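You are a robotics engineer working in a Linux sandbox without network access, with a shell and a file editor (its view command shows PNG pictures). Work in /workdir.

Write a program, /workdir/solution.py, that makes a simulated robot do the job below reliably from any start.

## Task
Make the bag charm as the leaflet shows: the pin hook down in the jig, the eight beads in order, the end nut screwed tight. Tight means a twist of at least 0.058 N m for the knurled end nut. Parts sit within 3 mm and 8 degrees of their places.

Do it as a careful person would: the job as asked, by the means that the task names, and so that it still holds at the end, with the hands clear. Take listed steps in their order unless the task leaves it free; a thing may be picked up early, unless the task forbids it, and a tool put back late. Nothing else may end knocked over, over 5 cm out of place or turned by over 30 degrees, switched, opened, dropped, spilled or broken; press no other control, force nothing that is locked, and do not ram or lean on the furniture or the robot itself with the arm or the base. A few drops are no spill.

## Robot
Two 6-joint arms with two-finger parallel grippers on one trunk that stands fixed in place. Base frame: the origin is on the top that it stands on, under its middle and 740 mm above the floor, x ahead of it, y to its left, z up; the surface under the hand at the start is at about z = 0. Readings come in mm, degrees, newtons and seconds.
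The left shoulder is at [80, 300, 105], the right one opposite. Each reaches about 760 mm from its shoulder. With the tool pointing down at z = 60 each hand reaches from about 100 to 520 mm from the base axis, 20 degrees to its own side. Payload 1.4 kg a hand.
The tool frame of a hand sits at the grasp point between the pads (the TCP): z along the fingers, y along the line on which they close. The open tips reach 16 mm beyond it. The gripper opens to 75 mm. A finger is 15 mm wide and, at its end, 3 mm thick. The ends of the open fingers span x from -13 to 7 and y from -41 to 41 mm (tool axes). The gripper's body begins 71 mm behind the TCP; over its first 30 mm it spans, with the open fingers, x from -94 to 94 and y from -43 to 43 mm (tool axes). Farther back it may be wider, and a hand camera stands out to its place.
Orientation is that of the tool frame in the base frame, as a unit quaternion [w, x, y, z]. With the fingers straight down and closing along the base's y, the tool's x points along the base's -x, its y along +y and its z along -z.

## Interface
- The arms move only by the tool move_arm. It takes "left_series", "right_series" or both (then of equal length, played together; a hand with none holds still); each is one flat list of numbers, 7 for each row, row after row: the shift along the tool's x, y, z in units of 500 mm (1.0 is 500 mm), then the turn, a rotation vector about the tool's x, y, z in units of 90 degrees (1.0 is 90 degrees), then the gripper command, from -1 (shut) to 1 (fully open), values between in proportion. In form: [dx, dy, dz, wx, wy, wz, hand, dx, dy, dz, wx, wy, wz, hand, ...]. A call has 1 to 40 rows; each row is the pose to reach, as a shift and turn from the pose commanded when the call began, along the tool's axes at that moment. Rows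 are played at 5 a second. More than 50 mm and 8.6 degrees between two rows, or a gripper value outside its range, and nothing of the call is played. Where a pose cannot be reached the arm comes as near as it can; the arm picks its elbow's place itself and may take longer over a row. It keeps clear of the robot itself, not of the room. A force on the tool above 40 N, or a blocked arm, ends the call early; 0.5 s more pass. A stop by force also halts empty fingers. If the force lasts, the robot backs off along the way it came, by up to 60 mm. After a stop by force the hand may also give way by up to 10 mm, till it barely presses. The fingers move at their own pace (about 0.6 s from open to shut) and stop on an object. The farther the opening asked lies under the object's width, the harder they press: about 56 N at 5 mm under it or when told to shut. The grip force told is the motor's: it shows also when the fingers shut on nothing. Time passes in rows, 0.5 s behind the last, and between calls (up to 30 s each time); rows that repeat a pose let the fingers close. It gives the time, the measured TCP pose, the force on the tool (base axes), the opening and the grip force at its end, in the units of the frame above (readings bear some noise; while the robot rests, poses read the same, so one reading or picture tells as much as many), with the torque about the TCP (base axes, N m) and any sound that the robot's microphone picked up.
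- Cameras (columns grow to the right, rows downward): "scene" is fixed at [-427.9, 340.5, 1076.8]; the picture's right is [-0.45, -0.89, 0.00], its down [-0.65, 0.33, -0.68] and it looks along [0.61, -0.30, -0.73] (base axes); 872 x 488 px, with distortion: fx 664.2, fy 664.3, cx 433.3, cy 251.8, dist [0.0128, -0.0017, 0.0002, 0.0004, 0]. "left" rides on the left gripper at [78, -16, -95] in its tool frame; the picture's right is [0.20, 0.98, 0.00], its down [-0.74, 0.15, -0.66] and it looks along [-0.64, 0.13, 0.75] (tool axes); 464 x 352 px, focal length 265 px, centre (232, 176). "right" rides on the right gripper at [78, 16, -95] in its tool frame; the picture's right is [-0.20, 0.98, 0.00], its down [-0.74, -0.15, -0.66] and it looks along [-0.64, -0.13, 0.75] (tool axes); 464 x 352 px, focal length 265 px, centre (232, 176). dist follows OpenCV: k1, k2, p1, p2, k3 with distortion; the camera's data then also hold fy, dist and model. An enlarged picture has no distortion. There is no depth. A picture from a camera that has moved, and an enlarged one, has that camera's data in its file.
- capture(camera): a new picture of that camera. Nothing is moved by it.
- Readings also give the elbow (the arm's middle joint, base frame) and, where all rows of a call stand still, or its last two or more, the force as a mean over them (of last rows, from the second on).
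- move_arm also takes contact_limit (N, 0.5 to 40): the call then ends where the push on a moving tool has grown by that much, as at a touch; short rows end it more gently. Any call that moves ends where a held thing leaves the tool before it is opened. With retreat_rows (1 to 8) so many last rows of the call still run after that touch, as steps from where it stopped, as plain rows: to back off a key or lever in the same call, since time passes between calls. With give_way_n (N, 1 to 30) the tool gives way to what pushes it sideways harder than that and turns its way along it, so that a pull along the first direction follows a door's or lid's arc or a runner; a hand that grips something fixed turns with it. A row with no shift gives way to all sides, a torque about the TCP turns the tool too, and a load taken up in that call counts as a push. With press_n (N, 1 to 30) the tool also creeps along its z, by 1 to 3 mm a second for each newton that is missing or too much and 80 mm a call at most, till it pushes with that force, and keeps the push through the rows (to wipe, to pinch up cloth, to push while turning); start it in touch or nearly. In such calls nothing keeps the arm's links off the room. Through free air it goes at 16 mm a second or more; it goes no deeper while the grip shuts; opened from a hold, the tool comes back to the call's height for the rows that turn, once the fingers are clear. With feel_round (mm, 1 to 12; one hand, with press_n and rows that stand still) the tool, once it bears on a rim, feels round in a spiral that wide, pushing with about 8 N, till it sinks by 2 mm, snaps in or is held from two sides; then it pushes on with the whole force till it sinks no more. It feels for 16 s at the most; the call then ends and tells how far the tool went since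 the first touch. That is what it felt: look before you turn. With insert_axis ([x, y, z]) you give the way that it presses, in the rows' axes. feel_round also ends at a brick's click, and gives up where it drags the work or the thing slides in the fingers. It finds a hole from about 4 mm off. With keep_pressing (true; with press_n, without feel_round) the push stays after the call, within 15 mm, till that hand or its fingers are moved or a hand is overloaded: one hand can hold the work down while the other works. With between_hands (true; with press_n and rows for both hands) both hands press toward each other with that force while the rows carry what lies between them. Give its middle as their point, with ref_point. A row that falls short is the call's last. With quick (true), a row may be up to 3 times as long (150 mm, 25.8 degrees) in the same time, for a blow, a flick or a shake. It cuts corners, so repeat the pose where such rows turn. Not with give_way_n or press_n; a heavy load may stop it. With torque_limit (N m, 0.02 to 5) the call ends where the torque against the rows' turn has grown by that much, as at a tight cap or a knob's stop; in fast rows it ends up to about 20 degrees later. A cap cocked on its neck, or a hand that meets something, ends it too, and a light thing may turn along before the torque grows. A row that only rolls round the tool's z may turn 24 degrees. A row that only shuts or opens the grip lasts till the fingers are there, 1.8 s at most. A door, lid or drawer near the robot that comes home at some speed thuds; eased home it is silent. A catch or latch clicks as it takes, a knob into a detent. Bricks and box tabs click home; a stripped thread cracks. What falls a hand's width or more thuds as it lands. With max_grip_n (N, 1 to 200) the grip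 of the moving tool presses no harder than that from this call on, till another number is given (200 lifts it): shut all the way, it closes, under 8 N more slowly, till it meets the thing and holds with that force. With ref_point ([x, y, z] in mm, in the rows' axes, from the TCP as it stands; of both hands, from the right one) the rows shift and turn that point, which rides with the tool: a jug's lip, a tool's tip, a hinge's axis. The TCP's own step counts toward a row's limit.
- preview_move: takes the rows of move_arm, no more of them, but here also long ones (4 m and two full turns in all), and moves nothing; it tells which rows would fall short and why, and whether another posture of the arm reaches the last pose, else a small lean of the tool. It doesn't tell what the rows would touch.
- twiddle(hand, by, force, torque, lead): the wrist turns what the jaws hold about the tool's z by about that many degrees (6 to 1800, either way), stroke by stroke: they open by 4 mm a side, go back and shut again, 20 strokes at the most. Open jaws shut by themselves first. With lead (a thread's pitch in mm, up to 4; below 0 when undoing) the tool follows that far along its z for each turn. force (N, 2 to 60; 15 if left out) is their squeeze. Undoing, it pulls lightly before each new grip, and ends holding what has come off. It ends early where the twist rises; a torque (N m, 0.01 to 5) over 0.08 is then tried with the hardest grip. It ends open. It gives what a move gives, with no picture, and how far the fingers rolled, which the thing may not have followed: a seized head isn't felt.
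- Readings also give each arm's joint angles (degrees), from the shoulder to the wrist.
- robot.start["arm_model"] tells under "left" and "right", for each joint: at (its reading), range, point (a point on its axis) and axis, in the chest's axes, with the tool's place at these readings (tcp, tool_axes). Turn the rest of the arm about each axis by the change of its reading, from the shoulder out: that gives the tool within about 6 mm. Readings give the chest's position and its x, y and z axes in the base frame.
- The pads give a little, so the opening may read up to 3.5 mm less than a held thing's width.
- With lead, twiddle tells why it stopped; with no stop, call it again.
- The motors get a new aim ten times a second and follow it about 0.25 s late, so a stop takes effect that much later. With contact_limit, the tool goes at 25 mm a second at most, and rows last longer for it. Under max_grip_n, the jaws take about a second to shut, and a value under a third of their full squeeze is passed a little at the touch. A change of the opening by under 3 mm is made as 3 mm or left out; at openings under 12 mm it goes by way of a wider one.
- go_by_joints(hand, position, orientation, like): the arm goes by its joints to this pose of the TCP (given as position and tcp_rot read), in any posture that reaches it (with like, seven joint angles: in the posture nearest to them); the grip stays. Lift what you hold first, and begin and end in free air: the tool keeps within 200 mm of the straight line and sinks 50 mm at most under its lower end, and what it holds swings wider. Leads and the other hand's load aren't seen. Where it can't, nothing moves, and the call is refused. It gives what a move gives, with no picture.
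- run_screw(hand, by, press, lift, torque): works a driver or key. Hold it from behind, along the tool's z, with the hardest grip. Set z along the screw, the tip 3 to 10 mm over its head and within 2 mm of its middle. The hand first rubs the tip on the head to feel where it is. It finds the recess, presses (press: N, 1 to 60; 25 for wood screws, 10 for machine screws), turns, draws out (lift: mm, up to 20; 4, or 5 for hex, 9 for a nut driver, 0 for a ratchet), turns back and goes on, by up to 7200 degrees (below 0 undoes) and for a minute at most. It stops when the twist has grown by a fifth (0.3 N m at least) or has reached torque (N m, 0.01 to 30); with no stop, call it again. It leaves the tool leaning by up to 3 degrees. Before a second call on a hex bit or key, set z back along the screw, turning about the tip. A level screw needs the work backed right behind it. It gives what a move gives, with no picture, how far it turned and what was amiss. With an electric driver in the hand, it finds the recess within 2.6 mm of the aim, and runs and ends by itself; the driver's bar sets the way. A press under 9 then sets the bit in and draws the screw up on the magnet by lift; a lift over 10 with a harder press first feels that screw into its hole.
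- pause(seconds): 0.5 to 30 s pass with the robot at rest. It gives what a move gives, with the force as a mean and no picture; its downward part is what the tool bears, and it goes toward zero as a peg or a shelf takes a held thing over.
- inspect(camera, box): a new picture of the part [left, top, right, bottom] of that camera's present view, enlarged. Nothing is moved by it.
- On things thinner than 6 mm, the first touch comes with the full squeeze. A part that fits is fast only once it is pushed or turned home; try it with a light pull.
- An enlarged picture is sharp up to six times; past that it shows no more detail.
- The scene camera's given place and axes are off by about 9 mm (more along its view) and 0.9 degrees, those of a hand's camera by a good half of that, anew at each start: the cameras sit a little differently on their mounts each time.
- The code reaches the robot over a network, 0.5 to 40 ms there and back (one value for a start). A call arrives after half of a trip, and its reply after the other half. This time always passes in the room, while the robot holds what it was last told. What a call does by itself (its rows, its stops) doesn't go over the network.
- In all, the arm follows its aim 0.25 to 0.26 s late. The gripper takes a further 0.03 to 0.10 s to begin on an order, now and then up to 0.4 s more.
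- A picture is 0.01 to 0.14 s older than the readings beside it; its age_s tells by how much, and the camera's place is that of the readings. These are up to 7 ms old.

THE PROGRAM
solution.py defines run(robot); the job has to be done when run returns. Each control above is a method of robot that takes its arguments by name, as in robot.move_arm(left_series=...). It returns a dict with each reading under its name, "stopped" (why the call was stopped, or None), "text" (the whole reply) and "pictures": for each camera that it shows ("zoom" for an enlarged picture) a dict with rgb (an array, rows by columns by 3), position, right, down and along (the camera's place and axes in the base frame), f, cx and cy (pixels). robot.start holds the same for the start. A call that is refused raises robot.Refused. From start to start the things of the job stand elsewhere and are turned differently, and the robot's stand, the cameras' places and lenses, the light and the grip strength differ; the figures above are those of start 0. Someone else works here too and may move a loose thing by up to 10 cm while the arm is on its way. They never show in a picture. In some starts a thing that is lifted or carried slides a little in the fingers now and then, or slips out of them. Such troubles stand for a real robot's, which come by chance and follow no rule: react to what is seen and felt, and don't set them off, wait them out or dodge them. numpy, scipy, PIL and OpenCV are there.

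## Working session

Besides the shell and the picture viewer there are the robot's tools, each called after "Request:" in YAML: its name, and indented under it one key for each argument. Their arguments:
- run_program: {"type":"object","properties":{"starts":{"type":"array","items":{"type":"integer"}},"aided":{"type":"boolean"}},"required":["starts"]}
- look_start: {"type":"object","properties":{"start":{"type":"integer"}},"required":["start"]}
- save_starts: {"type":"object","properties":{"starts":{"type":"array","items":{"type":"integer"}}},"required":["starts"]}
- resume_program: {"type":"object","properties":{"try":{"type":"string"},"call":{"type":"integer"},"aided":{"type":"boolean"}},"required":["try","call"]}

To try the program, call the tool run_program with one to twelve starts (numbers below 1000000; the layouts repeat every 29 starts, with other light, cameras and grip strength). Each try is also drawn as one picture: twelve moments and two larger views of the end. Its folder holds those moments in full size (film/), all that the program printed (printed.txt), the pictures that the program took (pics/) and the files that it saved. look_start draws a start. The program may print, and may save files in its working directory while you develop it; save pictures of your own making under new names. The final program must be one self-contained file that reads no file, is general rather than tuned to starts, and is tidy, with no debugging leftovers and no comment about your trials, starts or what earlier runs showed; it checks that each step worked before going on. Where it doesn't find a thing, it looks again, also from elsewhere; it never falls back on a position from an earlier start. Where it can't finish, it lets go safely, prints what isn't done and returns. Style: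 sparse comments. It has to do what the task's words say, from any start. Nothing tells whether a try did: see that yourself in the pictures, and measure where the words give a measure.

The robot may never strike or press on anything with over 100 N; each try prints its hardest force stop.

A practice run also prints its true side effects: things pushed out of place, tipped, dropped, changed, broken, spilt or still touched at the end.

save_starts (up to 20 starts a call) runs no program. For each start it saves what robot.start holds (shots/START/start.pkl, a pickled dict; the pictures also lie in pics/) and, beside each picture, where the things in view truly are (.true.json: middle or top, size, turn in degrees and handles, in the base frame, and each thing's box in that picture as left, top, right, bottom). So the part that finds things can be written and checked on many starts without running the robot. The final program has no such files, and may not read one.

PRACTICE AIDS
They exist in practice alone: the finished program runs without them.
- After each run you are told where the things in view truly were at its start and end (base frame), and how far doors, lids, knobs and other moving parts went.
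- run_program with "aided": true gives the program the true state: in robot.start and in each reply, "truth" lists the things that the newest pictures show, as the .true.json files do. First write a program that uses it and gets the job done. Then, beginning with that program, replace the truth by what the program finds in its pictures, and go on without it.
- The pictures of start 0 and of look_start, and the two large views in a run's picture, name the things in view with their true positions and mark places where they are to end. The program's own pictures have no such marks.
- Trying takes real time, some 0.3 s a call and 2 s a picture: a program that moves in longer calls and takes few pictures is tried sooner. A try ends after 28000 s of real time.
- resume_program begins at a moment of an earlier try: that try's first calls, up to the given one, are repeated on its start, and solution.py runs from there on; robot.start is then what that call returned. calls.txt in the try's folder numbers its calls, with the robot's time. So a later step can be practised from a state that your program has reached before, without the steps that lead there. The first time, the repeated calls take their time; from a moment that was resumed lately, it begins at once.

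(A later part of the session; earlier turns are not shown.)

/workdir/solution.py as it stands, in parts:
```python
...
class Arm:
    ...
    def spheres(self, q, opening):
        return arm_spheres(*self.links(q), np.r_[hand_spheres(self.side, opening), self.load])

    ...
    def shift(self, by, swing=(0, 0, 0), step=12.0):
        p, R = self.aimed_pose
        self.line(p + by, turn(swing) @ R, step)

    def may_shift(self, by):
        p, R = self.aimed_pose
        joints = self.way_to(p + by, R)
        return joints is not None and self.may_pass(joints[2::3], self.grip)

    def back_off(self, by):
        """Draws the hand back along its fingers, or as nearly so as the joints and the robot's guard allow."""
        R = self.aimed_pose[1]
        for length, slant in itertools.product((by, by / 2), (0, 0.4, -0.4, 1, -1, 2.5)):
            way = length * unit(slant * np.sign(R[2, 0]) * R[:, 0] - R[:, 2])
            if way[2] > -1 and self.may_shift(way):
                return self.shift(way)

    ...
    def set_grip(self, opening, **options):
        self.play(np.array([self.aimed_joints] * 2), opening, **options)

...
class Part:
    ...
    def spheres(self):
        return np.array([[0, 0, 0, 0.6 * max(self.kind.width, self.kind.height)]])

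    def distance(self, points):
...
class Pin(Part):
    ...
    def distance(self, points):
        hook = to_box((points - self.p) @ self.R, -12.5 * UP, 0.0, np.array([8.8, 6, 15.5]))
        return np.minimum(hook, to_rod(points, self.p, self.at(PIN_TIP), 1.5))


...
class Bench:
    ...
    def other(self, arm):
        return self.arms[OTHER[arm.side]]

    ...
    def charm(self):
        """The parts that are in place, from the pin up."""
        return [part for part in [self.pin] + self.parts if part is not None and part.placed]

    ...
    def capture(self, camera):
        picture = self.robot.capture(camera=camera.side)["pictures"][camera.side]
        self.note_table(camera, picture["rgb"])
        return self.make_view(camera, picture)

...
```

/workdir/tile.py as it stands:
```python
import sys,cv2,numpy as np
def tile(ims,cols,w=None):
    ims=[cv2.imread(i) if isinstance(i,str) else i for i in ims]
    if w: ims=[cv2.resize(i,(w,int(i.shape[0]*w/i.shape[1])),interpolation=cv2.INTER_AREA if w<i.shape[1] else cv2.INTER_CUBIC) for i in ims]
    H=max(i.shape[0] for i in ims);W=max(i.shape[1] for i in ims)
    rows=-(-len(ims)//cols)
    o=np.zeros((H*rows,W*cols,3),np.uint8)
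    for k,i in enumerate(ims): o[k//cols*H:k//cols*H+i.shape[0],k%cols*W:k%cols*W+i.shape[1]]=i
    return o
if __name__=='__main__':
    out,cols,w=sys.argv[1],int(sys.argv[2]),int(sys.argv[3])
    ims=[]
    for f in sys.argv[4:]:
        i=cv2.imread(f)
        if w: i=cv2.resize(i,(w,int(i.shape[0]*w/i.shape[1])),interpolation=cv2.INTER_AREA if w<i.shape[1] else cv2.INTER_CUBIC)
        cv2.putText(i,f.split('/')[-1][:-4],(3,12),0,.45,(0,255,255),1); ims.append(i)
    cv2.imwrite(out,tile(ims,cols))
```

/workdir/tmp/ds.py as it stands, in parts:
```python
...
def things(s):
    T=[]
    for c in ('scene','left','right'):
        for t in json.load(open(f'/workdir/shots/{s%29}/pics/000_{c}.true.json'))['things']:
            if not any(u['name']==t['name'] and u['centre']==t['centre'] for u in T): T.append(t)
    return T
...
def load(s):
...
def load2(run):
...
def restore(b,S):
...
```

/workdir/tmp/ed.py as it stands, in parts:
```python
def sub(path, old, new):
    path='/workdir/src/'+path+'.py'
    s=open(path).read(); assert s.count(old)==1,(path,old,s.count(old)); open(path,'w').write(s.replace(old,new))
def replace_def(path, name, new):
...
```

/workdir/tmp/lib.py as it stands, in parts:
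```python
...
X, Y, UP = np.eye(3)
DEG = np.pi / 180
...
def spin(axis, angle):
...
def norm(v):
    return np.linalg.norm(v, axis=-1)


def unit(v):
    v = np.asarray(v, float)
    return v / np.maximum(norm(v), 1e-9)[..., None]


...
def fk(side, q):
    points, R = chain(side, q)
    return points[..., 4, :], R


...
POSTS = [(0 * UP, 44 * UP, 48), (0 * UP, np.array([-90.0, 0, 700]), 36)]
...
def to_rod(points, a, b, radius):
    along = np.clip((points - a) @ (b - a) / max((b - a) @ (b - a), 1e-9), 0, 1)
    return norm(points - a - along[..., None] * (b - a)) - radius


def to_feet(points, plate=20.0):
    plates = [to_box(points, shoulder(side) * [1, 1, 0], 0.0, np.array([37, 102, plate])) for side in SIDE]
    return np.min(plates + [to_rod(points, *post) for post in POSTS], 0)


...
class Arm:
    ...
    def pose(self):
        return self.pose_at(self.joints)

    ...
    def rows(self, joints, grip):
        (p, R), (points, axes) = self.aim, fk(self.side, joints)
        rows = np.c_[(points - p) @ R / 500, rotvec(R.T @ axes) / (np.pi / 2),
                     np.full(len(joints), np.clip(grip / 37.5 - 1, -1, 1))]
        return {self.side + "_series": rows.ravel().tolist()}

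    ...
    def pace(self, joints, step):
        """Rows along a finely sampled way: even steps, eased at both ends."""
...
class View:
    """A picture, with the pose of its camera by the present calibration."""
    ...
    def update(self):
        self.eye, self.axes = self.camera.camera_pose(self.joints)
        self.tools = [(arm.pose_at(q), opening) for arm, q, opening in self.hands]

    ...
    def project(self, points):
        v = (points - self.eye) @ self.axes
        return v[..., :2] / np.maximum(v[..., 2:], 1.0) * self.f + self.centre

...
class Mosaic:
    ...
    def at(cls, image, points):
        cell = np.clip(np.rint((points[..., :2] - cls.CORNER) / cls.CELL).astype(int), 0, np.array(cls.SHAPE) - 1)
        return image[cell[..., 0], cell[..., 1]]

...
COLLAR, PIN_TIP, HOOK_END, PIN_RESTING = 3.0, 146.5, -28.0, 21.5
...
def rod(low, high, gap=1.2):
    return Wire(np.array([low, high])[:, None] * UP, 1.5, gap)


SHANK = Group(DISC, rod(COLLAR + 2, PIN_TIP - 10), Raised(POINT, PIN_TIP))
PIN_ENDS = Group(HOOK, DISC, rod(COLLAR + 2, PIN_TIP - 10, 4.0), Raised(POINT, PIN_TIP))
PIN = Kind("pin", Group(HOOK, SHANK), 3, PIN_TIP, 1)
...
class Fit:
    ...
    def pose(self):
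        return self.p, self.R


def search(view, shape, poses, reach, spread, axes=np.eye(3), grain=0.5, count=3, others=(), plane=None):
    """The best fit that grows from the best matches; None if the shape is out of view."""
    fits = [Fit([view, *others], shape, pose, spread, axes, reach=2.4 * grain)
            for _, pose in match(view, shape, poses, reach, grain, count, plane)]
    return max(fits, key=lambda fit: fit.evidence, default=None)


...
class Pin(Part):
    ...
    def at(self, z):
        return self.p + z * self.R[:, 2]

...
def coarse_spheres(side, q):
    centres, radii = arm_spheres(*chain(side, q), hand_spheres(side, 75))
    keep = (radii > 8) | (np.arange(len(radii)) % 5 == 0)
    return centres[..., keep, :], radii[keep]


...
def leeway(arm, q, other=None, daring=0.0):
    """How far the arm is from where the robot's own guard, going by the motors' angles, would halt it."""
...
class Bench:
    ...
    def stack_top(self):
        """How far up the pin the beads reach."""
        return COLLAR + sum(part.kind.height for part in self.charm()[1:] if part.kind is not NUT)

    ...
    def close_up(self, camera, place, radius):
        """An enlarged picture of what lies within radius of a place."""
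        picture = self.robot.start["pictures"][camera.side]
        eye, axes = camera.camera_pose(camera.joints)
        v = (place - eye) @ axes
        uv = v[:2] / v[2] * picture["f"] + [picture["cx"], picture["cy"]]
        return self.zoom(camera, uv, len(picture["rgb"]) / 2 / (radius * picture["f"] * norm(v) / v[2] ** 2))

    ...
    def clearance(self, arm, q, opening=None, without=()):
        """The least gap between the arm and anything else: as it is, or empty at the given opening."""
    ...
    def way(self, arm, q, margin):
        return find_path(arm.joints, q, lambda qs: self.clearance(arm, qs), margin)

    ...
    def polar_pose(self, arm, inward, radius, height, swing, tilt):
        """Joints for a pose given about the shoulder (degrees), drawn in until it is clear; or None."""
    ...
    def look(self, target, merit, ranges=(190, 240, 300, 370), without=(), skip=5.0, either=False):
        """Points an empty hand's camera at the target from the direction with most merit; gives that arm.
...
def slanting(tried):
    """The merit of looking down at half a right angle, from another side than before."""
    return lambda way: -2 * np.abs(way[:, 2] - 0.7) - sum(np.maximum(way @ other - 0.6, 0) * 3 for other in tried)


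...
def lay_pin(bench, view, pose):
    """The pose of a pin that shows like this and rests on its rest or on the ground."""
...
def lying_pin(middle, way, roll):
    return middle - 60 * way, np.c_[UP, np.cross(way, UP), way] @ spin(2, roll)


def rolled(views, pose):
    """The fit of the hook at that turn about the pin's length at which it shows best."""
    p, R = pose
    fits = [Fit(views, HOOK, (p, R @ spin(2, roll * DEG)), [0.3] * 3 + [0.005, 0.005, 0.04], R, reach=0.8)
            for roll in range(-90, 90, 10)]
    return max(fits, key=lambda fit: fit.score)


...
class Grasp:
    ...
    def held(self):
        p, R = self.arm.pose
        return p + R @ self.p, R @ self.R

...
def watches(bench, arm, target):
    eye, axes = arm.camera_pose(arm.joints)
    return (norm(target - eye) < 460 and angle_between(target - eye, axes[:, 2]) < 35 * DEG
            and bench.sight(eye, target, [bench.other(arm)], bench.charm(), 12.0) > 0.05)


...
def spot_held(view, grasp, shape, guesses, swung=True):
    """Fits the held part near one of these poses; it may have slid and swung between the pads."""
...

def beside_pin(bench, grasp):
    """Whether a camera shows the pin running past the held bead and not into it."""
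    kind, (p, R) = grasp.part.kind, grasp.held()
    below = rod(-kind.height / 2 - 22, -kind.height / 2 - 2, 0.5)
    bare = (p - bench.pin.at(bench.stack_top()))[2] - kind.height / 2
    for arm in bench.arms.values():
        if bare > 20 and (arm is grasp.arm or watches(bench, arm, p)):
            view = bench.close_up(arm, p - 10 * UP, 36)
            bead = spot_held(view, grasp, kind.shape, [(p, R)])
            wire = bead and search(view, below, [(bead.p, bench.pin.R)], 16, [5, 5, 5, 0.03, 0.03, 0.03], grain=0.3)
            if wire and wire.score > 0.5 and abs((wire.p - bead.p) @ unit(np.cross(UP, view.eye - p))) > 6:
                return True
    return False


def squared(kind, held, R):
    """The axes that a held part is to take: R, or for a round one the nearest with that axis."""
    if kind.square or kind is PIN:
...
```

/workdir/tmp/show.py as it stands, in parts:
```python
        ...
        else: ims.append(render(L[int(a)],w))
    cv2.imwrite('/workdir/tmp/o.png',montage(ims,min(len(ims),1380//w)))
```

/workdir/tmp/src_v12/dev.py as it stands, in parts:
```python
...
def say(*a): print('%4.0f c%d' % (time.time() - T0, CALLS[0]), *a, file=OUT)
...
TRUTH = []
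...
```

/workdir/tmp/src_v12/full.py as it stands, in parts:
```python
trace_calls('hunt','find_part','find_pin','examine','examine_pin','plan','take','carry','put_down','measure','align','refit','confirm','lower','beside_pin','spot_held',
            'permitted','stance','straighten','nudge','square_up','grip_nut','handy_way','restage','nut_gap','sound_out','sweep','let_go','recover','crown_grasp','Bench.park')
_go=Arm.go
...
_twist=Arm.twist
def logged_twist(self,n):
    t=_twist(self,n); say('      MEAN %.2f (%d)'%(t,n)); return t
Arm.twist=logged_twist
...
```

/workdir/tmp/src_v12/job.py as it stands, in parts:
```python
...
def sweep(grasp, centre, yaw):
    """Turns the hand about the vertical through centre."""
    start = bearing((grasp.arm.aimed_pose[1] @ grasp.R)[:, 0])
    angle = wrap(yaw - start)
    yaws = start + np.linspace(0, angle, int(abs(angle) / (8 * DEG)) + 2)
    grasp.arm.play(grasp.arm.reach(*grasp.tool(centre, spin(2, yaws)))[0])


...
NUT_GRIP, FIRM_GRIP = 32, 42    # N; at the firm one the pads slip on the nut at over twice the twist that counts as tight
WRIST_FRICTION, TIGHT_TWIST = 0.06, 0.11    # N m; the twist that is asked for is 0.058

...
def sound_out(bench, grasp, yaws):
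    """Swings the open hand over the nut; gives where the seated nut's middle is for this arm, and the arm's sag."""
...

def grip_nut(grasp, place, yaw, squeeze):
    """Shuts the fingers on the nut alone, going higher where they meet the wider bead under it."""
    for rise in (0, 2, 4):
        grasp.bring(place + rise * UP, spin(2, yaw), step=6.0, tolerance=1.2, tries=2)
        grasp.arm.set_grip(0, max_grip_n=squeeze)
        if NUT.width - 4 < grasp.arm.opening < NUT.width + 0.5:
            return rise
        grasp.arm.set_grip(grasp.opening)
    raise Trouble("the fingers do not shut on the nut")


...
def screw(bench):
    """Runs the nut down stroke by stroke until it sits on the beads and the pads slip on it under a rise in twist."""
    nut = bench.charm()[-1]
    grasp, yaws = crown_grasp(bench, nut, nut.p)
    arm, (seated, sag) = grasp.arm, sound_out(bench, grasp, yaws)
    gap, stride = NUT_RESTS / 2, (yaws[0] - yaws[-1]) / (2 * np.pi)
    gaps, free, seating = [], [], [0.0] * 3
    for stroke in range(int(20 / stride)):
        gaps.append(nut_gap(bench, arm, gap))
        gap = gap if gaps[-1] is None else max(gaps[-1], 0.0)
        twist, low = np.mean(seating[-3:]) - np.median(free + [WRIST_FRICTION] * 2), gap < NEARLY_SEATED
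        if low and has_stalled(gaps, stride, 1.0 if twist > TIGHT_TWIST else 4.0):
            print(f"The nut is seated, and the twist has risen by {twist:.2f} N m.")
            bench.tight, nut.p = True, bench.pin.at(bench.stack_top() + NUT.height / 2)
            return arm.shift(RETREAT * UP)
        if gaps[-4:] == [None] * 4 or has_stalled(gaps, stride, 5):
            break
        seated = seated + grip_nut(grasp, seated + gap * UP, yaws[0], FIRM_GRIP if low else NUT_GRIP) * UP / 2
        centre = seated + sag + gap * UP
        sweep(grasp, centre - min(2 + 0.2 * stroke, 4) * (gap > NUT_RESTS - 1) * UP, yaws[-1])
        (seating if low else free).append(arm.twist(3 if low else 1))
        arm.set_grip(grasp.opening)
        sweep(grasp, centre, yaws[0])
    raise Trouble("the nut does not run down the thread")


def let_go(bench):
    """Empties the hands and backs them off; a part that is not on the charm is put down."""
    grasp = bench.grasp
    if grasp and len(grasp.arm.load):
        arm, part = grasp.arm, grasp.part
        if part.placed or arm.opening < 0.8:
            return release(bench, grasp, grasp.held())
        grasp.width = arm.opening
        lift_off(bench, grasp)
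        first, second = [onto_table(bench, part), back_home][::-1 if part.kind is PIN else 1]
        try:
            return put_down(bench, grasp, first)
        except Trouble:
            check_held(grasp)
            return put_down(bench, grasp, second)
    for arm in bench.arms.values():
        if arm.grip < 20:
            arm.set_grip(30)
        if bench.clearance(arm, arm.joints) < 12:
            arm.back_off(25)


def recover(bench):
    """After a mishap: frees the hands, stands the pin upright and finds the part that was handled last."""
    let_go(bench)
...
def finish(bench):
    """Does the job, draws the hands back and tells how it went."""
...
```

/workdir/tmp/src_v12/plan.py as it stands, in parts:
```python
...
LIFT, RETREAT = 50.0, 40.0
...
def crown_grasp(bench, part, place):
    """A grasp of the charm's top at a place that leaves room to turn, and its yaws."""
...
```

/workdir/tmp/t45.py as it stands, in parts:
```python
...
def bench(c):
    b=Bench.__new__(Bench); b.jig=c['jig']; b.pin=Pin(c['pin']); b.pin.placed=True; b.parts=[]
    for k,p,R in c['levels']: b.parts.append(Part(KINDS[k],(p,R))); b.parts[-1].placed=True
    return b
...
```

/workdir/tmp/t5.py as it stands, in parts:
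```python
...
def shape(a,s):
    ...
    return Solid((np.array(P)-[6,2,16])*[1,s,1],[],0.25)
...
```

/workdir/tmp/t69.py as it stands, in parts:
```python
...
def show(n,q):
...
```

```bash
cd /workdir && python - <<'EOF'
import cv2,numpy as np,os
d='runs/060_start1019/pics/'
ims=[]
for n in range(128,200):
    f=d+'%03d_zoom.png'%n
    if os.path.exists(f) and len(ims)<16:
        im=cv2.resize(cv2.imread(f),(345,262)); cv2.putText(im,str(n),(2,14),0,.5,(0,255,255),1); ims.append(im)
cv2.imwrite('tmp/o.png',np.vstack([np.hstack(ims[i:i+4]) for i in range(0,16,4)]))
EOF
grep -E "examine_pin|find_pin|^ *[0-9]+ c[0-9]+ jig" runs/061_start1019/out.txt | cut -c1-260; python tmp/show.py w460 061_1019 examine_pin && cp tmp/o.png tmp/o2.png; python - <<'EOF'
import cv2,numpy as np,os
d='/workdir/runs/060_start1019/pics/'
ims=[]
for n in range(128,200):
    f=d+'%03d_zoom.png'%n
    if os.path.exists(f) and len(ims)<12:
        im=cv2.resize(cv2.imread(f),(345,262)); cv2.putText(im,str(n),(2,14),0,.5,(0,255,255),1); ims.append(im)
a=np.vstack([np.hstack(ims[i:i+4]) for i in range(0,12,4)]); b=cv2.imread('/workdir/tmp/o2.png')[:349]
c=np.zeros((len(b),a.shape[1],3),np.uint8); c[:,:b.shape[1]]=b
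cv2.imwrite('/workdir/tmp/o.png',np.vstack([a,c]))
EOF
```

```text
 195 c130 jig [281.35 151.33   0.06] 89.81746468497974 rest [425.56 -37.3   -0.  ] teal@[406.1 166.8  10. ] z[0. 0. 1.] teal@[305.5 301.7  20. ] z[0. 0. 1.] purple@[173.2 104.7   8.5] z[0. 0. 1.] orange@[134.4  -9.4  11.6] z[0. 0. 1.] pink@[346.6 -77.6  19.1] 
 215 c136   examine_pin([425.56 -37.3   21.5 ] [-0.09  1.   -0.  ]) -> True
 215 c136  find_pin() -> None
```

View /workdir/tmp/o.png

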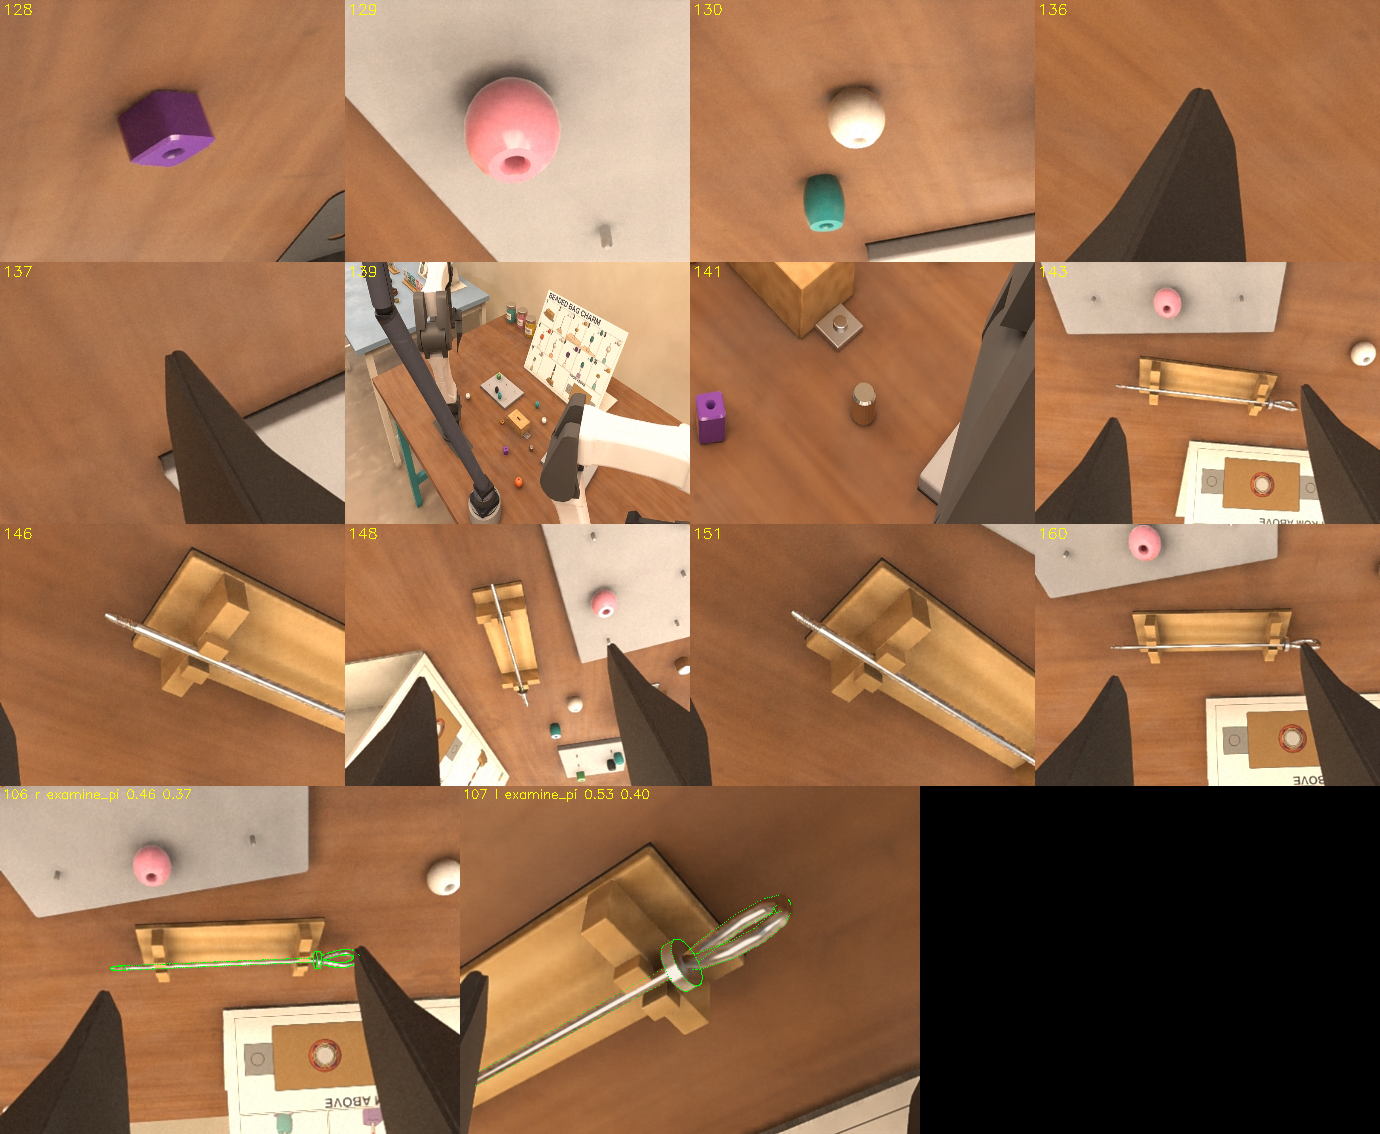

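```bash
cd /workdir && PYTHONPATH=tmp python - <<'EOF'
from ed import *
replace_def('job','beside_pin','''
def beside_pin(bench, grasp):
    """Whether a camera shows the pin running past the held bead and not into it."""
    kind, (p, R) = grasp.part.kind, grasp.held()
    below = rod(-kind.height / 2 - 22, -kind.height / 2 - 2, 0.5)
    bare = (p - bench.pin.at(bench.stack_top()))[2] - kind.height / 2
    for arm in bench.arms.values():
        if bare > 20 and (arm is grasp.arm or watches(bench, arm, p)):
            view = bench.close_up(arm, p - 10 * UP, 36)
            bead = spot_held(view, grasp, kind.shape, [(p, R)])
            into, wire = (bead and search(view, below, [(bead.p, bench.pin.R)], reach, [5] * 3 + [0.03] * 3, grain=0.3)
                          for reach in (2, 16))
            if into and wire and into.score < 0.45 and wire.score > 0.5:
                if abs((wire.p - bead.p) @ unit(np.cross(UP, view.eye - p))) > 6:
                    return True
    return False
''')
replace_def('find','examine_pin','''
def fit_lying_pin(view, middle, way):
    """The best fit of a pin that lies about a place and points roughly one way; None if that is out of view."""
    poses = [lying_pin(middle, spin(2, yaw * DEG) @ way, roll) for yaw in np.arange(-6, 7, 1.5) for roll in (0, np.pi / 2)]
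    fits = [search(view, shape, poses, 40, [6, 6, 6, 0.05, 0.05, 0.05], grain=0.7, count=4)
            for shape in (PIN.shape, PIN_ENDS)]
    return None if None in fits else max(fits, key=lambda fit: fit.score)


def examine_hook(bench, p, R):
    """Looks closely for the collar and hook of a pin at about this pose; notes its pose and tells whether they show."""
    arm = bench.look(p, lambda ways: slanting([])(ways) - 2 * np.abs(ways @ R[:, 2] + 0.4), without=[bench.pin], skip=12.0)
    view = bench.close_up(arm, p, 40)
    for reach in (12, 28):
        fit = search(view, SHANK, [(p, R)], reach, [3, 3, 3, 0.003, 0.01, 0.01], R[:, [2, 0, 1]])
        hook = fit and rolled([view], fit.pose)
        if hook and min(hook.score, fit.score) > 0.25 and abs(hook.R[:, 1] @ unit(view.eye - p)) > 0.2:
            bench.pin = Pin(lay_pin(bench, view, hook.pose))
            return True
    return False


def examine_pin(bench, middle, way):
    """Looks for the pin about a place, along a direction either way; notes its pose and tells whether it is there."""
    tried = []
    for _ in range(2):
        arm = bench.look(middle, lambda ways: slanting(tried)(ways) - np.abs(ways @ way), (300, 370), [bench.pin], 12.0)
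        view = bench.close_up(arm, middle, 120)
        tried.append(unit(view.eye - middle))
        fits = sorted(filter(None, (fit_lying_pin(view, middle, sense * way) for sense in (-1, 1))), key=lambda fit: -fit.score)
        if any(examine_hook(bench, *lay_pin(bench, view, fit.pose)) for fit in fits):
            return True
    return False
''')
EOF
./build.sh tmp/lib.py; grep -n "^class View" -A40 src/vision.py | cut -d- -f2- | head -50; cat runs/060_start1019/pics/143_zoom.json | head -c 700; grep -n "^def find_path" -B50 -A40 src/*.py | cut -d- -f3-
```

```text
55:class View:
    """A picture, with the pose of its camera by the present calibration."""

    def __init__(self, camera, picture, table):
        self.camera, self.table = camera, table
        self.rgb = np.ascontiguousarray(picture["rgb"])
        self.f, self.centre = picture["f"], np.array([picture["cx"], picture["cy"]])
        self.size = np.array(self.rgb.shape[1::-1])
        self.joints = camera.picture_joints(picture)
        self.hands, self.fields = [], {}
        self.update()

    def update(self):
        self.eye, self.axes = self.camera.camera_pose(self.joints)
        self.tools = [(arm.pose_at(q), opening) for arm, q, opening in self.hands]

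    def slide(self, by):
        self.eye = self.eye + by
        self.tools = [((p + by * (hand[0] is self.camera), R), opening)
                      for hand, ((p, R), opening) in zip(self.hands, self.tools)]

    def covered(self, points):
        hidden = np.zeros(len(points), bool)
        for pose, opening in self.tools:
            if norm(pose[0] - points[0]) < norm(self.eye - points[0]) + 50:
                hidden |= behind_fingers(self.eye, points, pose, opening)
        return hidden

    def colours(self):
        return log_colours(cv2.GaussianBlur(self.rgb.astype(np.float32), (0, 0), 0.7)) - self.table.astype(np.float32)

    def depth(self, points):
        return (points - self.eye) @ self.axes[:, 2]

    def project(self, points):
        v = (points - self.eye) @ self.axes
        return v[..., :2] / np.maximum(v[..., 2:], 1.0) * self.f + self.centre

    def inside(self, uv, border=0):
        return np.all((uv > border) & (uv < self.size - border), -1)

{"position": [228.8, -75.7, 252.6], "right": [-0.1247, 0.9919, 0.0225], "down": [0.6417, 0.0632, 0.7644], "along": [0.7568, 0.1098, -0.6444], "f": 430.6, "cx": 233.6, "cy": 252.8, "age_s": 0.024}
def hand_spheres(side, opening):
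    """The gripper as rows of x, y, z and radius in the tool's axes."""
    finger = [(14.4, (-3.5, 0.5, 4.4), 1.6), (10, (-7, -1, 4.6), 1.9), (5, (-11.5, -3.5, 4.6), 2.2),
              (-1, (-16, -6, 4.3), 2.6), (-8, (-20, -8, 3.5), 3.5), (-17, (-23, -10, 2), 6),
              (-30, (-30, -15, 0), 9), (-48, (-44, -23, -2), 13), (-64, (-84, -63, -33, -3), 13)]
    rows = [(x, s * (opening / 2 + r), z, r) for z, xs, r in finger for x in xs for s in (-1, 1)]
    rows += [(x, y, -86, 19) for x in (-77, -55, -33, -11) for y in (-26, 0, 26)]
    rows += [(-44, 0, -120, 34), (-44, 0, -166, 42), (85, -17 * SIDE[side], -104, 17),
             (50, -11 * SIDE[side], -110, 11), (15, -7 * SIDE[side], -115, 11)]
    return np.array(rows, float)


def arm_spheres(points, R, hand):
    """Centres and radii of spheres that cover an arm: the hand's, those of the wrist's motor, and ten on the links."""
    upper, fore, wrist = np.moveaxis(np.diff(points[..., :4, None, :], axis=-3), -3, 0)
    outward = unit(np.cross(wrist, np.cross(upper, fore)))
    centres = [points[..., 4:, :] + hand[:, :3] @ np.swapaxes(R, -1, -2),
               points[..., 3:4, :] + np.array([[42], [72]]) * outward - 0.05 * wrist]
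    radii = [hand[:, 3], [34, 34]]
    for link, shares, radius in ((2, (0, 0.5), 44), (1, (0, 0.2, 0.4, 0.6, 0.8), 44), (0, (0.3, 0.55, 0.8), 38)):
        a, b = points[..., link:link + 1, :], points[..., link + 1:link + 2, :]
        centres.append(a + np.array(shares)[:, None] * (b - a))
        radii.append([radius] * len(shares))
    return np.concatenate(centres, -2), np.concatenate(radii)


def to_box(points, centre, yaw, half):
    d = np.abs((points - centre) @ spin(2, yaw)) - half
    return norm(np.maximum(d, 0)) + np.minimum(d.max(-1), 0)


def to_rod(points, a, b, radius):
    along = np.clip((points - a) @ (b - a) / max((b - a) @ (b - a), 1e-9), 0, 1)
    return norm(points - a - along[..., None] * (b - a)) - radius


def to_feet(points, plate=20.0):
    plates = [to_box(points, shoulder(side) * [1, 1, 0], 0.0, np.array([37, 102, plate])) for side in SIDE]
    return np.min(plates + [to_rod(points, *post) for post in POSTS], 0)


def to_leaflet(points, foot, yaw):
    """The leaflet's lower edge runs along its x through foot; it leans back toward its y."""
    x, y, z = np.moveaxis((points - foot) @ spin(2, yaw), -1, 0)
    d = np.stack([z * np.sin(LEAFLET_LEAN) - y * np.cos(LEAFLET_LEAN), np.abs(x) - LEAFLET_WIDTH / 2,
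                  z - LEAFLET_LENGTH * np.cos(LEAFLET_LEAN)], -1)
    return norm(np.maximum(d, 0)) + np.minimum(d.max(-1), 0)


src/world.py:60:def find_path(start, goal, clearance, margin):
    """Joint-space corners of a short way that keeps the margin, except near its ends; None if there is none."""
    ends = clearance(np.array([start, goal])) - 1.0
    low, high = np.array([[-140, -68, 35, -80, -70, -100], [140, 100, 166, 80, 70, 100]]) * DEG

    def free_share(a, b):
        q = np.linspace(a, b, int(np.abs(b - a).sum() / ((3 if ends.min() > 9 else 1.5) * DEG)) + 2)
        away = np.maximum(np.abs(q[:, None] - [start, goal]).max(2) - DEG, 0)
        return max(np.cumprod(clearance(q) >= np.minimum(margin, (ends + 140 * away).min(1))).sum() - 1, 0) / (len(q) - 1)

    def raised(q, by):
        return np.clip(q + by * np.array([0, -1.0, 0.2, 0.3, 0, 0]), low, high)

    def grow(tree, target):
        """Extends the nearest of the tree's ways toward the target; tells whether it got there."""
        way = min(tree, key=lambda way: norm(way[-1] - target))
        share = free_share(way[-1], target)
        if share == 1 or share * norm(target - way[-1]) > 4 * DEG:
            tree.append(way + [target if share == 1 else way[-1] + 0.8 * share * (target - way[-1])])
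        return share == 1

    def shortened(path):
        far = next((i for i in range(len(path) - 1, 1, -1) if free_share(path[0], path[i]) == 1), 1)
        return path[:1] + (shortened(path[far:]) if far + 1 < len(path) else path[-1:])

    ways = [[]]
    for by in np.array([6, 12, 20, 30, 45]) * DEG:
        ways += [[raised((start + goal) / 2, by)], [raised(start, by), raised(goal, by)]]
    for path in ([start, *vias, goal] for vias in ways):
        if all(free_share(a, b) == 1 for a, b in zip(path, path[1:])):
            return path
    rng, trees = np.random.default_rng(0), ([[start]], [[goal]])
    for attempt in range(300):
        tree, other = trees[::-1] if attempt % 2 else trees
        size, spread = len(tree), rng.uniform(5, 30) * DEG
        grow(tree, raised(tree[rng.integers(size)][-1] + rng.normal(0, spread, 6), spread / 2))
        if len(tree) > size and grow(other, tree[-1][-1]):
            return shortened(trees[0][-1] + trees[1][-1][-2::-1])
    return None
```

```bash
cd /workdir/tmp && cat > t_pin2.py <<'EOF'
from ds import *
import re
from multiprocessing import Pool
def pic(b,V,run,n,side):
    j=json.load(open(f'/workdir/runs/{run}/pics/{n:03d}_zoom.json')); j={k:np.array(v) if isinstance(v,list) else v for k,v in j.items()}
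    j['rgb']=cv2.imread(f'/workdir/runs/{run}/pics/{n:03d}_zoom.png')[...,::-1]
    v=View(b.arms[side],j,V[106].table); v.hands=[(b.arms[side],v.joints,75.)]; v.update(); return v
def one(d):
    run=d.split('/')[-1]
    try: b,V=load2(run)
    except Exception: return None
    if b.rest is None: return None
    W=[v for v in V if v.tag=='examine_pin']
    if len(W)<2: return None
    T=[t for t in things(int(run.split('start')[1])) if t['name']=='charm pin']
    fits=[fit_lying_pin(W[0],b.rest[0]+PIN_RESTING*UP,s*b.rest[1][:,0]) for s in(-1,1)]
    if None in fits: return run,None
    fits.sort(key=lambda f:-f.score); p=lay_pin(b,W[0],fits[0].pose)[0]
    return run,[round(f.score,2) for f in fits],'collar off view centre %.0f px'%norm(W[1].project(p)-W[1].size/2),len(W)
if __name__=='__main__':
    b,V=load2('061_start1019'); mid=b.rest[0]+PIN_RESTING*UP; ims=[]
    for n in (143,148,160):
        v=pic(b,V,'060_start1019',n,'right')
        for s in(-1,1):
            f=fit_lying_pin(v,mid,s*b.rest[1][:,0]); print(n,s,round(f.score,2),lay_pin(b,v,f.pose)[0])
    print('true collar',[p for n,p in b.D['points']][0]['pin'], V[107].eye)
    D=sorted(sum([glob.glob('/workdir/runs/%03d_start*'%n) for n in (52,53,54,55,57,61)],[]))
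    for r in Pool(6).map(one,D): print(r)
EOF
time python t_pin2.py; grep -m3 "refit(pin" ../runs/061_start1019/out.txt | cut -c1-120
```

```text
143 -1 0.38 [431.55  29.13  21.5 ]
143 1 0.35 [432.95 -94.    21.5 ]
148 -1 0.28 [432.12  34.66  21.5 ]
148 1 0.32 [ 426.75 -126.03   21.5 ]
160 -1 0.35 [431.7   28.27  21.5 ]
160 1 0.34 [ 431.3  -125.16   21.5 ]
true collar None [337.38 105.47 165.7 ]
('052_start259', [np.float64(0.39), np.float64(0.37)], 'collar off view centre 1 px', 2)
('052_start341', [np.float64(0.41), np.float64(0.36)], 'collar off view centre 1 px', 2)
('052_start348', [np.float64(0.5), np.float64(0.36)], 'collar off view centre 3 px', 30)
('052_start349', [np.float64(0.4), np.float64(0.32)], 'collar off view centre 1 px', 2)
('052_start353', [np.float64(0.43), np.float64(0.35)], 'collar off view centre 2 px', 2)
('052_start358', [np.float64(0.43), np.float64(0.35)], 'collar off view centre 2 px', 2)
('053_start302', [np.float64(0.35), np.float64(0.34)], 'collar off view centre 357 px', 4)
('053_start305', [np.float64(0.5), np.float64(0.41)], 'collar off view centre 1 px', 2)
('053_start319', [np.float64(0.47), np.float64(0.34)], 'collar off view centre 1 px', 6)
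('053_start327', [np.float64(0.37), np.float64(0.36)], 'collar off view centre 425 px', 2)
('053_start329', [np.float64(0.35), np.float64(0.35)], 'collar off view centre 1 px', 2)
('053_start330', [np.float64(0.38), np.float64(0.24)], 'collar off view centre 2 px', 4)
('054_start408', [np.float64(0.43), np.float64(0.37)], 'collar off view centre 0 px', 2)
('054_start412', [np.float64(0.36), np.float64(0.27)], 'collar off view centre 1 px', 2)
('054_start413', [np.float64(0.47), np.float64(0.38)], 'collar off view centre 2 px', 2)
('054_start422', [np.float64(0.41), np.float64(0.31)], 'collar off view centre 1 px', 2)
('054_start423', [np.float64(0.39), np.float64(0.33)], 'collar off view centre 1 px', 2)
('054_start425', [np.float64(0.49), np.float64(0.33)], 'collar off view centre 2 px', 2)
('055_start402', [np.float64(0.53), np.float64(0.32)], 'collar off view centre 1 px', 2)
('055_start403', [np.float64(0.34), np.float64(0.32)], 'collar off view centre 2 px', 2)
('055_start405', [np.float64(0.4), np.float64(0.32)], 'collar off view centre 2 px', 2)
('055_start409', [np.float64(0.4), np.float64(0.29)], 'collar off view centre 1 px', 2)
('055_start410', [np.float64(0.48), np.float64(0.4)], 'collar off view centre 1 px', 2)
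('055_start415', [np.float64(0.42), np.float64(0.33)], 'collar off view centre 2 px', 2)
('057_start1000', [np.float64(0.44), np.float64(0.32)], 'collar off view centre 1 px', 2)
('057_start1005', [np.float64(0.53), np.float64(0.37)], 'collar off view centre 1 px', 2)
('057_start256', [np.float64(0.47), np.float64(0.35)], 'collar off view centre 0 px', 4)
('057_start341', [np.float64(0.43), np.float64(0.34)], 'collar off view centre 2 px', 2)
('057_start408', [np.float64(0.44), np.float64(0.3)], 'collar off view centre 0 px', 2)
('057_start422', [np.float64(0.36), np.float64(0.33)], 'collar off view centre 4 px', 2)
('061_start1015', [np.float64(0.49), np.float64(0.31)], 'collar off view centre 2 px', 4)
('061_start1018', [np.float64(0.44), np.float64(0.33)], 'collar off view centre 3 px', 2)
('061_start1019', [np.float64(0.46), np.float64(0.37)], 'collar off view centre 3 px', 2)
('061_start1020', [np.float64(0.41), np.float64(0.32)], 'collar off view centre 2 px', 2)
('061_start1021', [np.float64(0.42), np.float64(0.36)], 'collar off view centre 1 px', 2)
('061_start1023', [np.float64(0.43), np.float64(0.31)], 'collar off view centre 2 px', 2)
 237 c139   refit(pin@[430.8  25.3  21.5] z[-0.03 -1.   -0.  ] (v108)) -> None
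 240 c143   refit(pin@[429.9  24.7  21.5] z[-0.01 -1.   -0.01] (v108,v109)) -> None
real	1m52.315s
user	3m11.247s
sys	0m13.450s
```

```bash
cd /workdir/tmp && cat > t_stuck.py <<'EOF'
from ds import *
b,V=load2('061_start1023'); S=[s for n,s in b.D['points'] if n=='stand_pin1'][0]
restore(b,S); b.pin=Pin(S['pin']); vars(b).update(S['more'])
for s,a in b.arms.items(): a.aim,a.grip,a.reading=S['arms'][s]
a=b.arms['right']; print(a.joints/DEG,a.pose[0],a.pose[1][:,2],'leeway',leeway(a,a.joints),'clear',b.clearance(a,a.joints))
c,r=coarse_spheres('right',a.joints)
print(POSTS)
for i,post in enumerate(POSTS): d=to_rod(c,*post)-r; print(i,d.min().round(1),d.argmin(),len(d),c[d.argmin()])
d=to_feet(c[:-10])-r[:-10]; print('feet',d.min())
print('own upper arm',((norm(c[:-10,None]-c[None,-3:])-r[-3:]).min(-1)-r[:-10]).min())
q=b.polar_pose(a,-60,190,190,0,15); path=b.way(a,q,22.); print([x/DEG for x in path])
fine=np.concatenate([np.linspace(x,y,40) for x,y in zip(path,path[1:])]); rows=a.pace(fine,36.)
for j in rows[:6]: print(fk('right',j)[0],'leeway %.1f'%leeway(a,j))
p,R=a.aimed_pose
for w in itertools.product((-1,0,1),(-1,0,1),(0,1)):
    if any(w):
        q,room=a.reach(p+np.array([[10],[20],[30]])*unit(np.array(w,float)),R); print(w,room.min().round(),leeway(a,q),b.clearance(a,q))
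EOF
python t_stuck.py; grep -n "out of reach, approached" ../runs/0[45]*_start*/out.txt | cut -c1-230 | tail -30
```

```text
[ 20.81 -61.18 161.06  35.94 -48.33 -35.89] [ 171.32 -144.81   75.75] [ 0.18  0.85 -0.49] leeway -21.88206967591144 clear -87.52827870364575
[(array([0., 0., 0.]), array([ 0.,  0., 44.]), 48), (array([0., 0., 0.]), array([-90.,   0., 700.]), 36), (array([ 60., 300.,   0.]), array([ 60., 300., 105.]), 48), (array([  60., -300.,    0.]), array([  60., -300.,  105.]), 48)]
0 134.6 1 57 [ 132.23 -125.82   68.56]
1 150.6 1 57 [ 132.23 -125.82   68.56]
2 382.3 1 57 [ 132.23 -125.82   68.56]
3 -23.6 54 57 [  13.83 -317.54  143.18]
feet 6.117930324088562
own upper arm 71.0416604482134
[array([ 20.81, -61.18, 161.06,  35.94, -48.33, -35.89]), array([-33.38, -21.19, 115.25,  35.08, -24.39,  12.9 ]), array([-60.3 , -19.99, 104.92,  79.7 ,  -0.39,   0.36])]
[ 178.16 -147.97   84.53] leeway -20.8
[ 197.26 -156.72   96.81] leeway -18.0
[ 216.19 -167.15  108.83] leeway -14.0
[ 234.82 -179.31  120.57] leeway -9.1
[ 253.   -193.25  132.  ] leeway -1.9
[ 270.56 -209.    143.1 ] leeway 7.9
(-1, -1, 0) 14.0 [-30.77 -39.66 -48.11] [-123.09 -158.63 -192.45]
(-1, -1, 1) 16.0 [-29.11 -36.43 -43.52] [-116.43 -145.74 -174.09]
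(-1, 0, 0) 13.0 [-30.61 -39.26 -47.36] [-122.45 -157.05 -189.43]
(-1, 0, 1) 15.0 [-28.01 -34.25 -40.3 ] [-112.03 -137.02 -161.2 ]
(-1, 1, 0) 11.0 [-24.63 -26.28 -26.45] [ -98.52 -105.11 -105.79]
(-1, 1, 1) 15.0 [-24.17 -25.85 -26.57] [ -96.7  -103.4  -106.27]
(0, -1, 0) 15.0 [-24.97 -27.02 -27.64] [ -99.9  -108.08 -110.55]
(0, -1, 1) 17.0 [-24.12 -25.98 -27.16] [ -96.46 -103.92 -108.63]
(0, 0, 1) 16.0 [-21.61 -21.61 -21.6 ] [-86.43 -86.43 -86.42]
(0, 1, 0) 12.0 [-17.09 -11.6   -5.32] [-68.37 -46.41 -21.29]
(0, 1, 1) 15.0 [-18.52 -14.93 -10.89] [-74.1  -59.72 -43.57]
(1, -1, 0) 15.0 [-17.39 -12.17  -6.12] [-69.57 -48.67 -24.47]
(1, -1, 1) 16.0 [-18.24 -14.18  -9.52] [-72.98 -56.71 -38.07]
(1, 0, 0) 15.0 [-12.38  -2.99   6.52] [-49.51 -11.94  24.25]
(1, 0, 1) 16.0 [-15.1   -8.49  -1.81] [-60.39 -33.96  -7.25]
(1, 1, 0) 14.0 [-12.26  -2.79   6.78] [-49.06 -11.15   7.17]
(1, 1, 1) 15.0 [-13.99  -6.27   1.51] [-55.95 -25.09   6.06]
../runs/041_start182/out.txt:131: 152 c231    TEXT move_arm right hand out of reach, approached as far as the arm can: row 3 (row 3: the arm would meet the robot's body; short by 11.0 mm and 0.0 degrees)
../runs/046_start241/out.txt:583: 809 c567    TEXT move_arm left hand out of reach, approached as far as the arm can: row 11 (row 11: the arm would meet the robot's body; short by 13.0 mm and 1.0 degrees) | stops so far: 1, the ha
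../runs/046_start241/out.txt:602: 826 c578    TEXT move_arm left hand out of reach, approached as far as the arm can: row 14 (row 14: the arm would meet the robot's body; short by 23.0 mm and 4.0 degrees) | stops so far: 1, the ha
../runs/054_start422/out.txt:291: 635 c484    TEXT move_arm left hand out of reach, approached as far as the arm can: row 3 (row 3: the arm would meet the robot's body; short by 6.0 mm and 0.0 degrees)
```

```bash
cd /workdir && PYTHONPATH=tmp python - <<'EOF'
from ed import *
replace_def('arm','twist','''
    def twist(self, about):
        """The torque on the tool about the vertical through a point, as a mean of three readings."""
        readings = [self.reading] + [self.robot.pause(seconds=0.5) for _ in range(2)]
        force, torque = (np.mean([each[self.side + name] for each in readings], 0) for name in ("_force", "_torque"))
        return (torque + np.cross(self.pose[0] - about, force) / 1000)[2]
''')
sub('job','''def grip_nut(''','''def idle_twist(grasp, centre, yaws):
    """The twist that the motors' own friction shows at the end of a stroke with open fingers."""
    twists = []
    for _ in range(3):
        sweep(grasp, centre, yaws[-1])
        twists.append(grasp.arm.twist(grasp.held()[0]))
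        sweep(grasp, centre, yaws[0])
    return np.mean(twists)


def grip_nut(''')
sub('job','''    gaps, free, seating = [], [], [0.0] * 3
''','''    idle, gaps, twists = idle_twist(grasp, seated + sag + 20 * UP, yaws), [], [0.0] * 3
''')
sub('job','''np.mean(seating[-3:]) - np.median(free + [WRIST_FRICTION] * 2), gap''','''np.mean(twists[-3:]), gap''')
sub('job','''(seating if low else free).append(arm.twist(3 if low else 1))''','''twists.append(arm.twist(seated) - idle if low else 0.0)''')
sub('job','''WRIST_FRICTION, TIGHT_TWIST = 0.06, 0.11    # N m; the twist that is asked for is 0.058''','''TIGHT_TWIST = 0.11    # N m; the twist that is asked for is 0.058''')
sub('job','''def let_go(bench):''','''def edge_away(bench, arm):
    """Shifts an arm out from close by the robot's own body, by the best free way that the robot's guard allows."""
    p, R = arm.aimed_pose
    ways = [30 * unit(np.array(way, float)) for way in itertools.product((-1, 0, 1), (-1, 0, 1), (0, 1)) if any(way)]
    for way in sorted(ways, key=lambda way: -leeway(arm, arm.reach(p + way, R)[0], bench.other(arm)))[:6]:
        centres, radii = arm.spheres(arm.reach(p + np.linspace(0.25, 1, 4)[:, None] * way, R)[0], arm.opening)
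        if (bench.distance(centres[..., :-3, :]) - radii[:-3]).min() > 5 and arm.may_shift(way):
            return arm.shift(way)


def let_go(bench):''')
sub('job','''            arm.back_off(25)

''','''            arm.back_off(25)
        if leeway(arm, arm.joints) < 0:
            edge_away(bench, arm)

''')
sub('full',"""def logged_twist(self,n):
    t=_twist(self,n); say('      MEAN %.2f (%d)'%(t,n)); return t""","""def logged_twist(self,about):
    got=[self.reading]; real=self.robot
    class Spy:
        def pause(_,**k): got.append(real.pause(**k)); return got[-1]
    self.robot=Spy()
    try: t=_twist(self,about)
    finally: self.robot=real
    F=np.mean([r[self.side+'_force'] for r in got],0)
    say('      MEAN %.3f tcp %.3f'%(t,np.mean([r[self.side+'_torque'][2] for r in got])),sys._getframe(1).f_code.co_name,[r[self.side+'_torque'][2] for r in got],'F',F.round(1),'lever',(self.pose[0]-about)[:2].round(1),'grip',self.reading[self.side+'_finger_force']); return t""")
sub('full',"'let_go',","'let_go','edge_away','examine_hook','idle_twist',")
EOF
grep -n "def held" -A8 src/plan.py; cat > src/exp_tight.py <<'EOF'
CAP=6000
def yaws_true(b,arm):
    b.robot.capture(camera='scene'); out={t['name'][0]:t['yaw'] for t in TRUTH if t['name'].split()[0] in('charm','purple','knurled')}
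    b.robot.capture(camera=arm.side); out.update({t['name'][0]:t['yaw'] for t in TRUTH if t['name'].split()[0] in('charm','purple','knurled')})
    return ' '.join('%s%.0f'%kv for kv in sorted(out.items()))
def probe(b):
    nut=b.charm()[-1]
    grasp,yaws=crown_grasp(b,nut,nut.p); arm=grasp.arm
    seated,sag=sound_out(b,grasp,yaws); gap=0.5
    say('PROBE truth',yaws_true(b,arm))
    for squeeze in (15,15,25,25,200,200,200,200,200):
        seated=seated+grip_nut(grasp,seated+gap*UP,yaws[0],squeeze)*UP/2; centre=seated+sag+gap*UP
        sweep(grasp,centre,yaws[-1]); t=arm.twist(seated)
        arm.set_grip(grasp.opening); sweep(grasp,centre,yaws[0])
        say('PROBE grip',squeeze,'twist %.3f'%t,yaws_true(b,arm))
    arm.shift(RETREAT*UP)
def experiment(b):
    finish(b); probe(b)
EOF
./build.sh solution.py src/dev.py src/full.py src/exp_tight.py && python -m py_compile solution.py; sed -n '/^def screw/,/^def edge_away/p' src/job.py
```

```text
20:    def held(self):
21-        p, R = self.arm.pose
22-        return p + R @ self.p, R @ self.R
23-
24-    @property
25-    def pads(self):
26-        p, R = self.arm.pose
27-        return p + 12 * R[:, 2]
28-
def screw(bench):
    """Runs the nut down stroke by stroke until it sits on the beads and the pads slip on it under a rise in twist."""
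    nut = bench.charm()[-1]
    grasp, yaws = crown_grasp(bench, nut, nut.p)
    arm, (seated, sag) = grasp.arm, sound_out(bench, grasp, yaws)
    gap, stride = NUT_RESTS / 2, (yaws[0] - yaws[-1]) / (2 * np.pi)
    idle, gaps, twists = idle_twist(grasp, seated + sag + 20 * UP, yaws), [], [0.0] * 3
    for stroke in range(int(20 / stride)):
        gaps.append(nut_gap(bench, arm, gap))
        gap = gap if gaps[-1] is None else max(gaps[-1], 0.0)
        twist, low = np.mean(twists[-3:]), gap < NEARLY_SEATED
        if low and has_stalled(gaps, stride, 1.0 if twist > TIGHT_TWIST else 4.0):
            print(f"The nut is seated, and the twist has risen by {twist:.2f} N m.")
            bench.tight, nut.p = True, bench.pin.at(bench.stack_top() + NUT.height / 2)
            return arm.shift(RETREAT * UP)
        if gaps[-4:] == [None] * 4 or has_stalled(gaps, stride, 5):
            break
        seated = seated + grip_nut(grasp, seated + gap * UP, yaws[0], FIRM_GRIP if low else NUT_GRIP) * UP / 2
        centre = seated + sag + gap * UP
        sweep(grasp, centre - min(2 + 0.2 * stroke, 4) * (gap > NUT_RESTS - 1) * UP, yaws[-1])
        twists.append(arm.twist(seated) - idle if low else 0.0)
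        arm.set_grip(grasp.opening)
        sweep(grasp, centre, yaws[0])
    raise Trouble("the nut does not run down the thread")


def edge_away(bench, arm):
```

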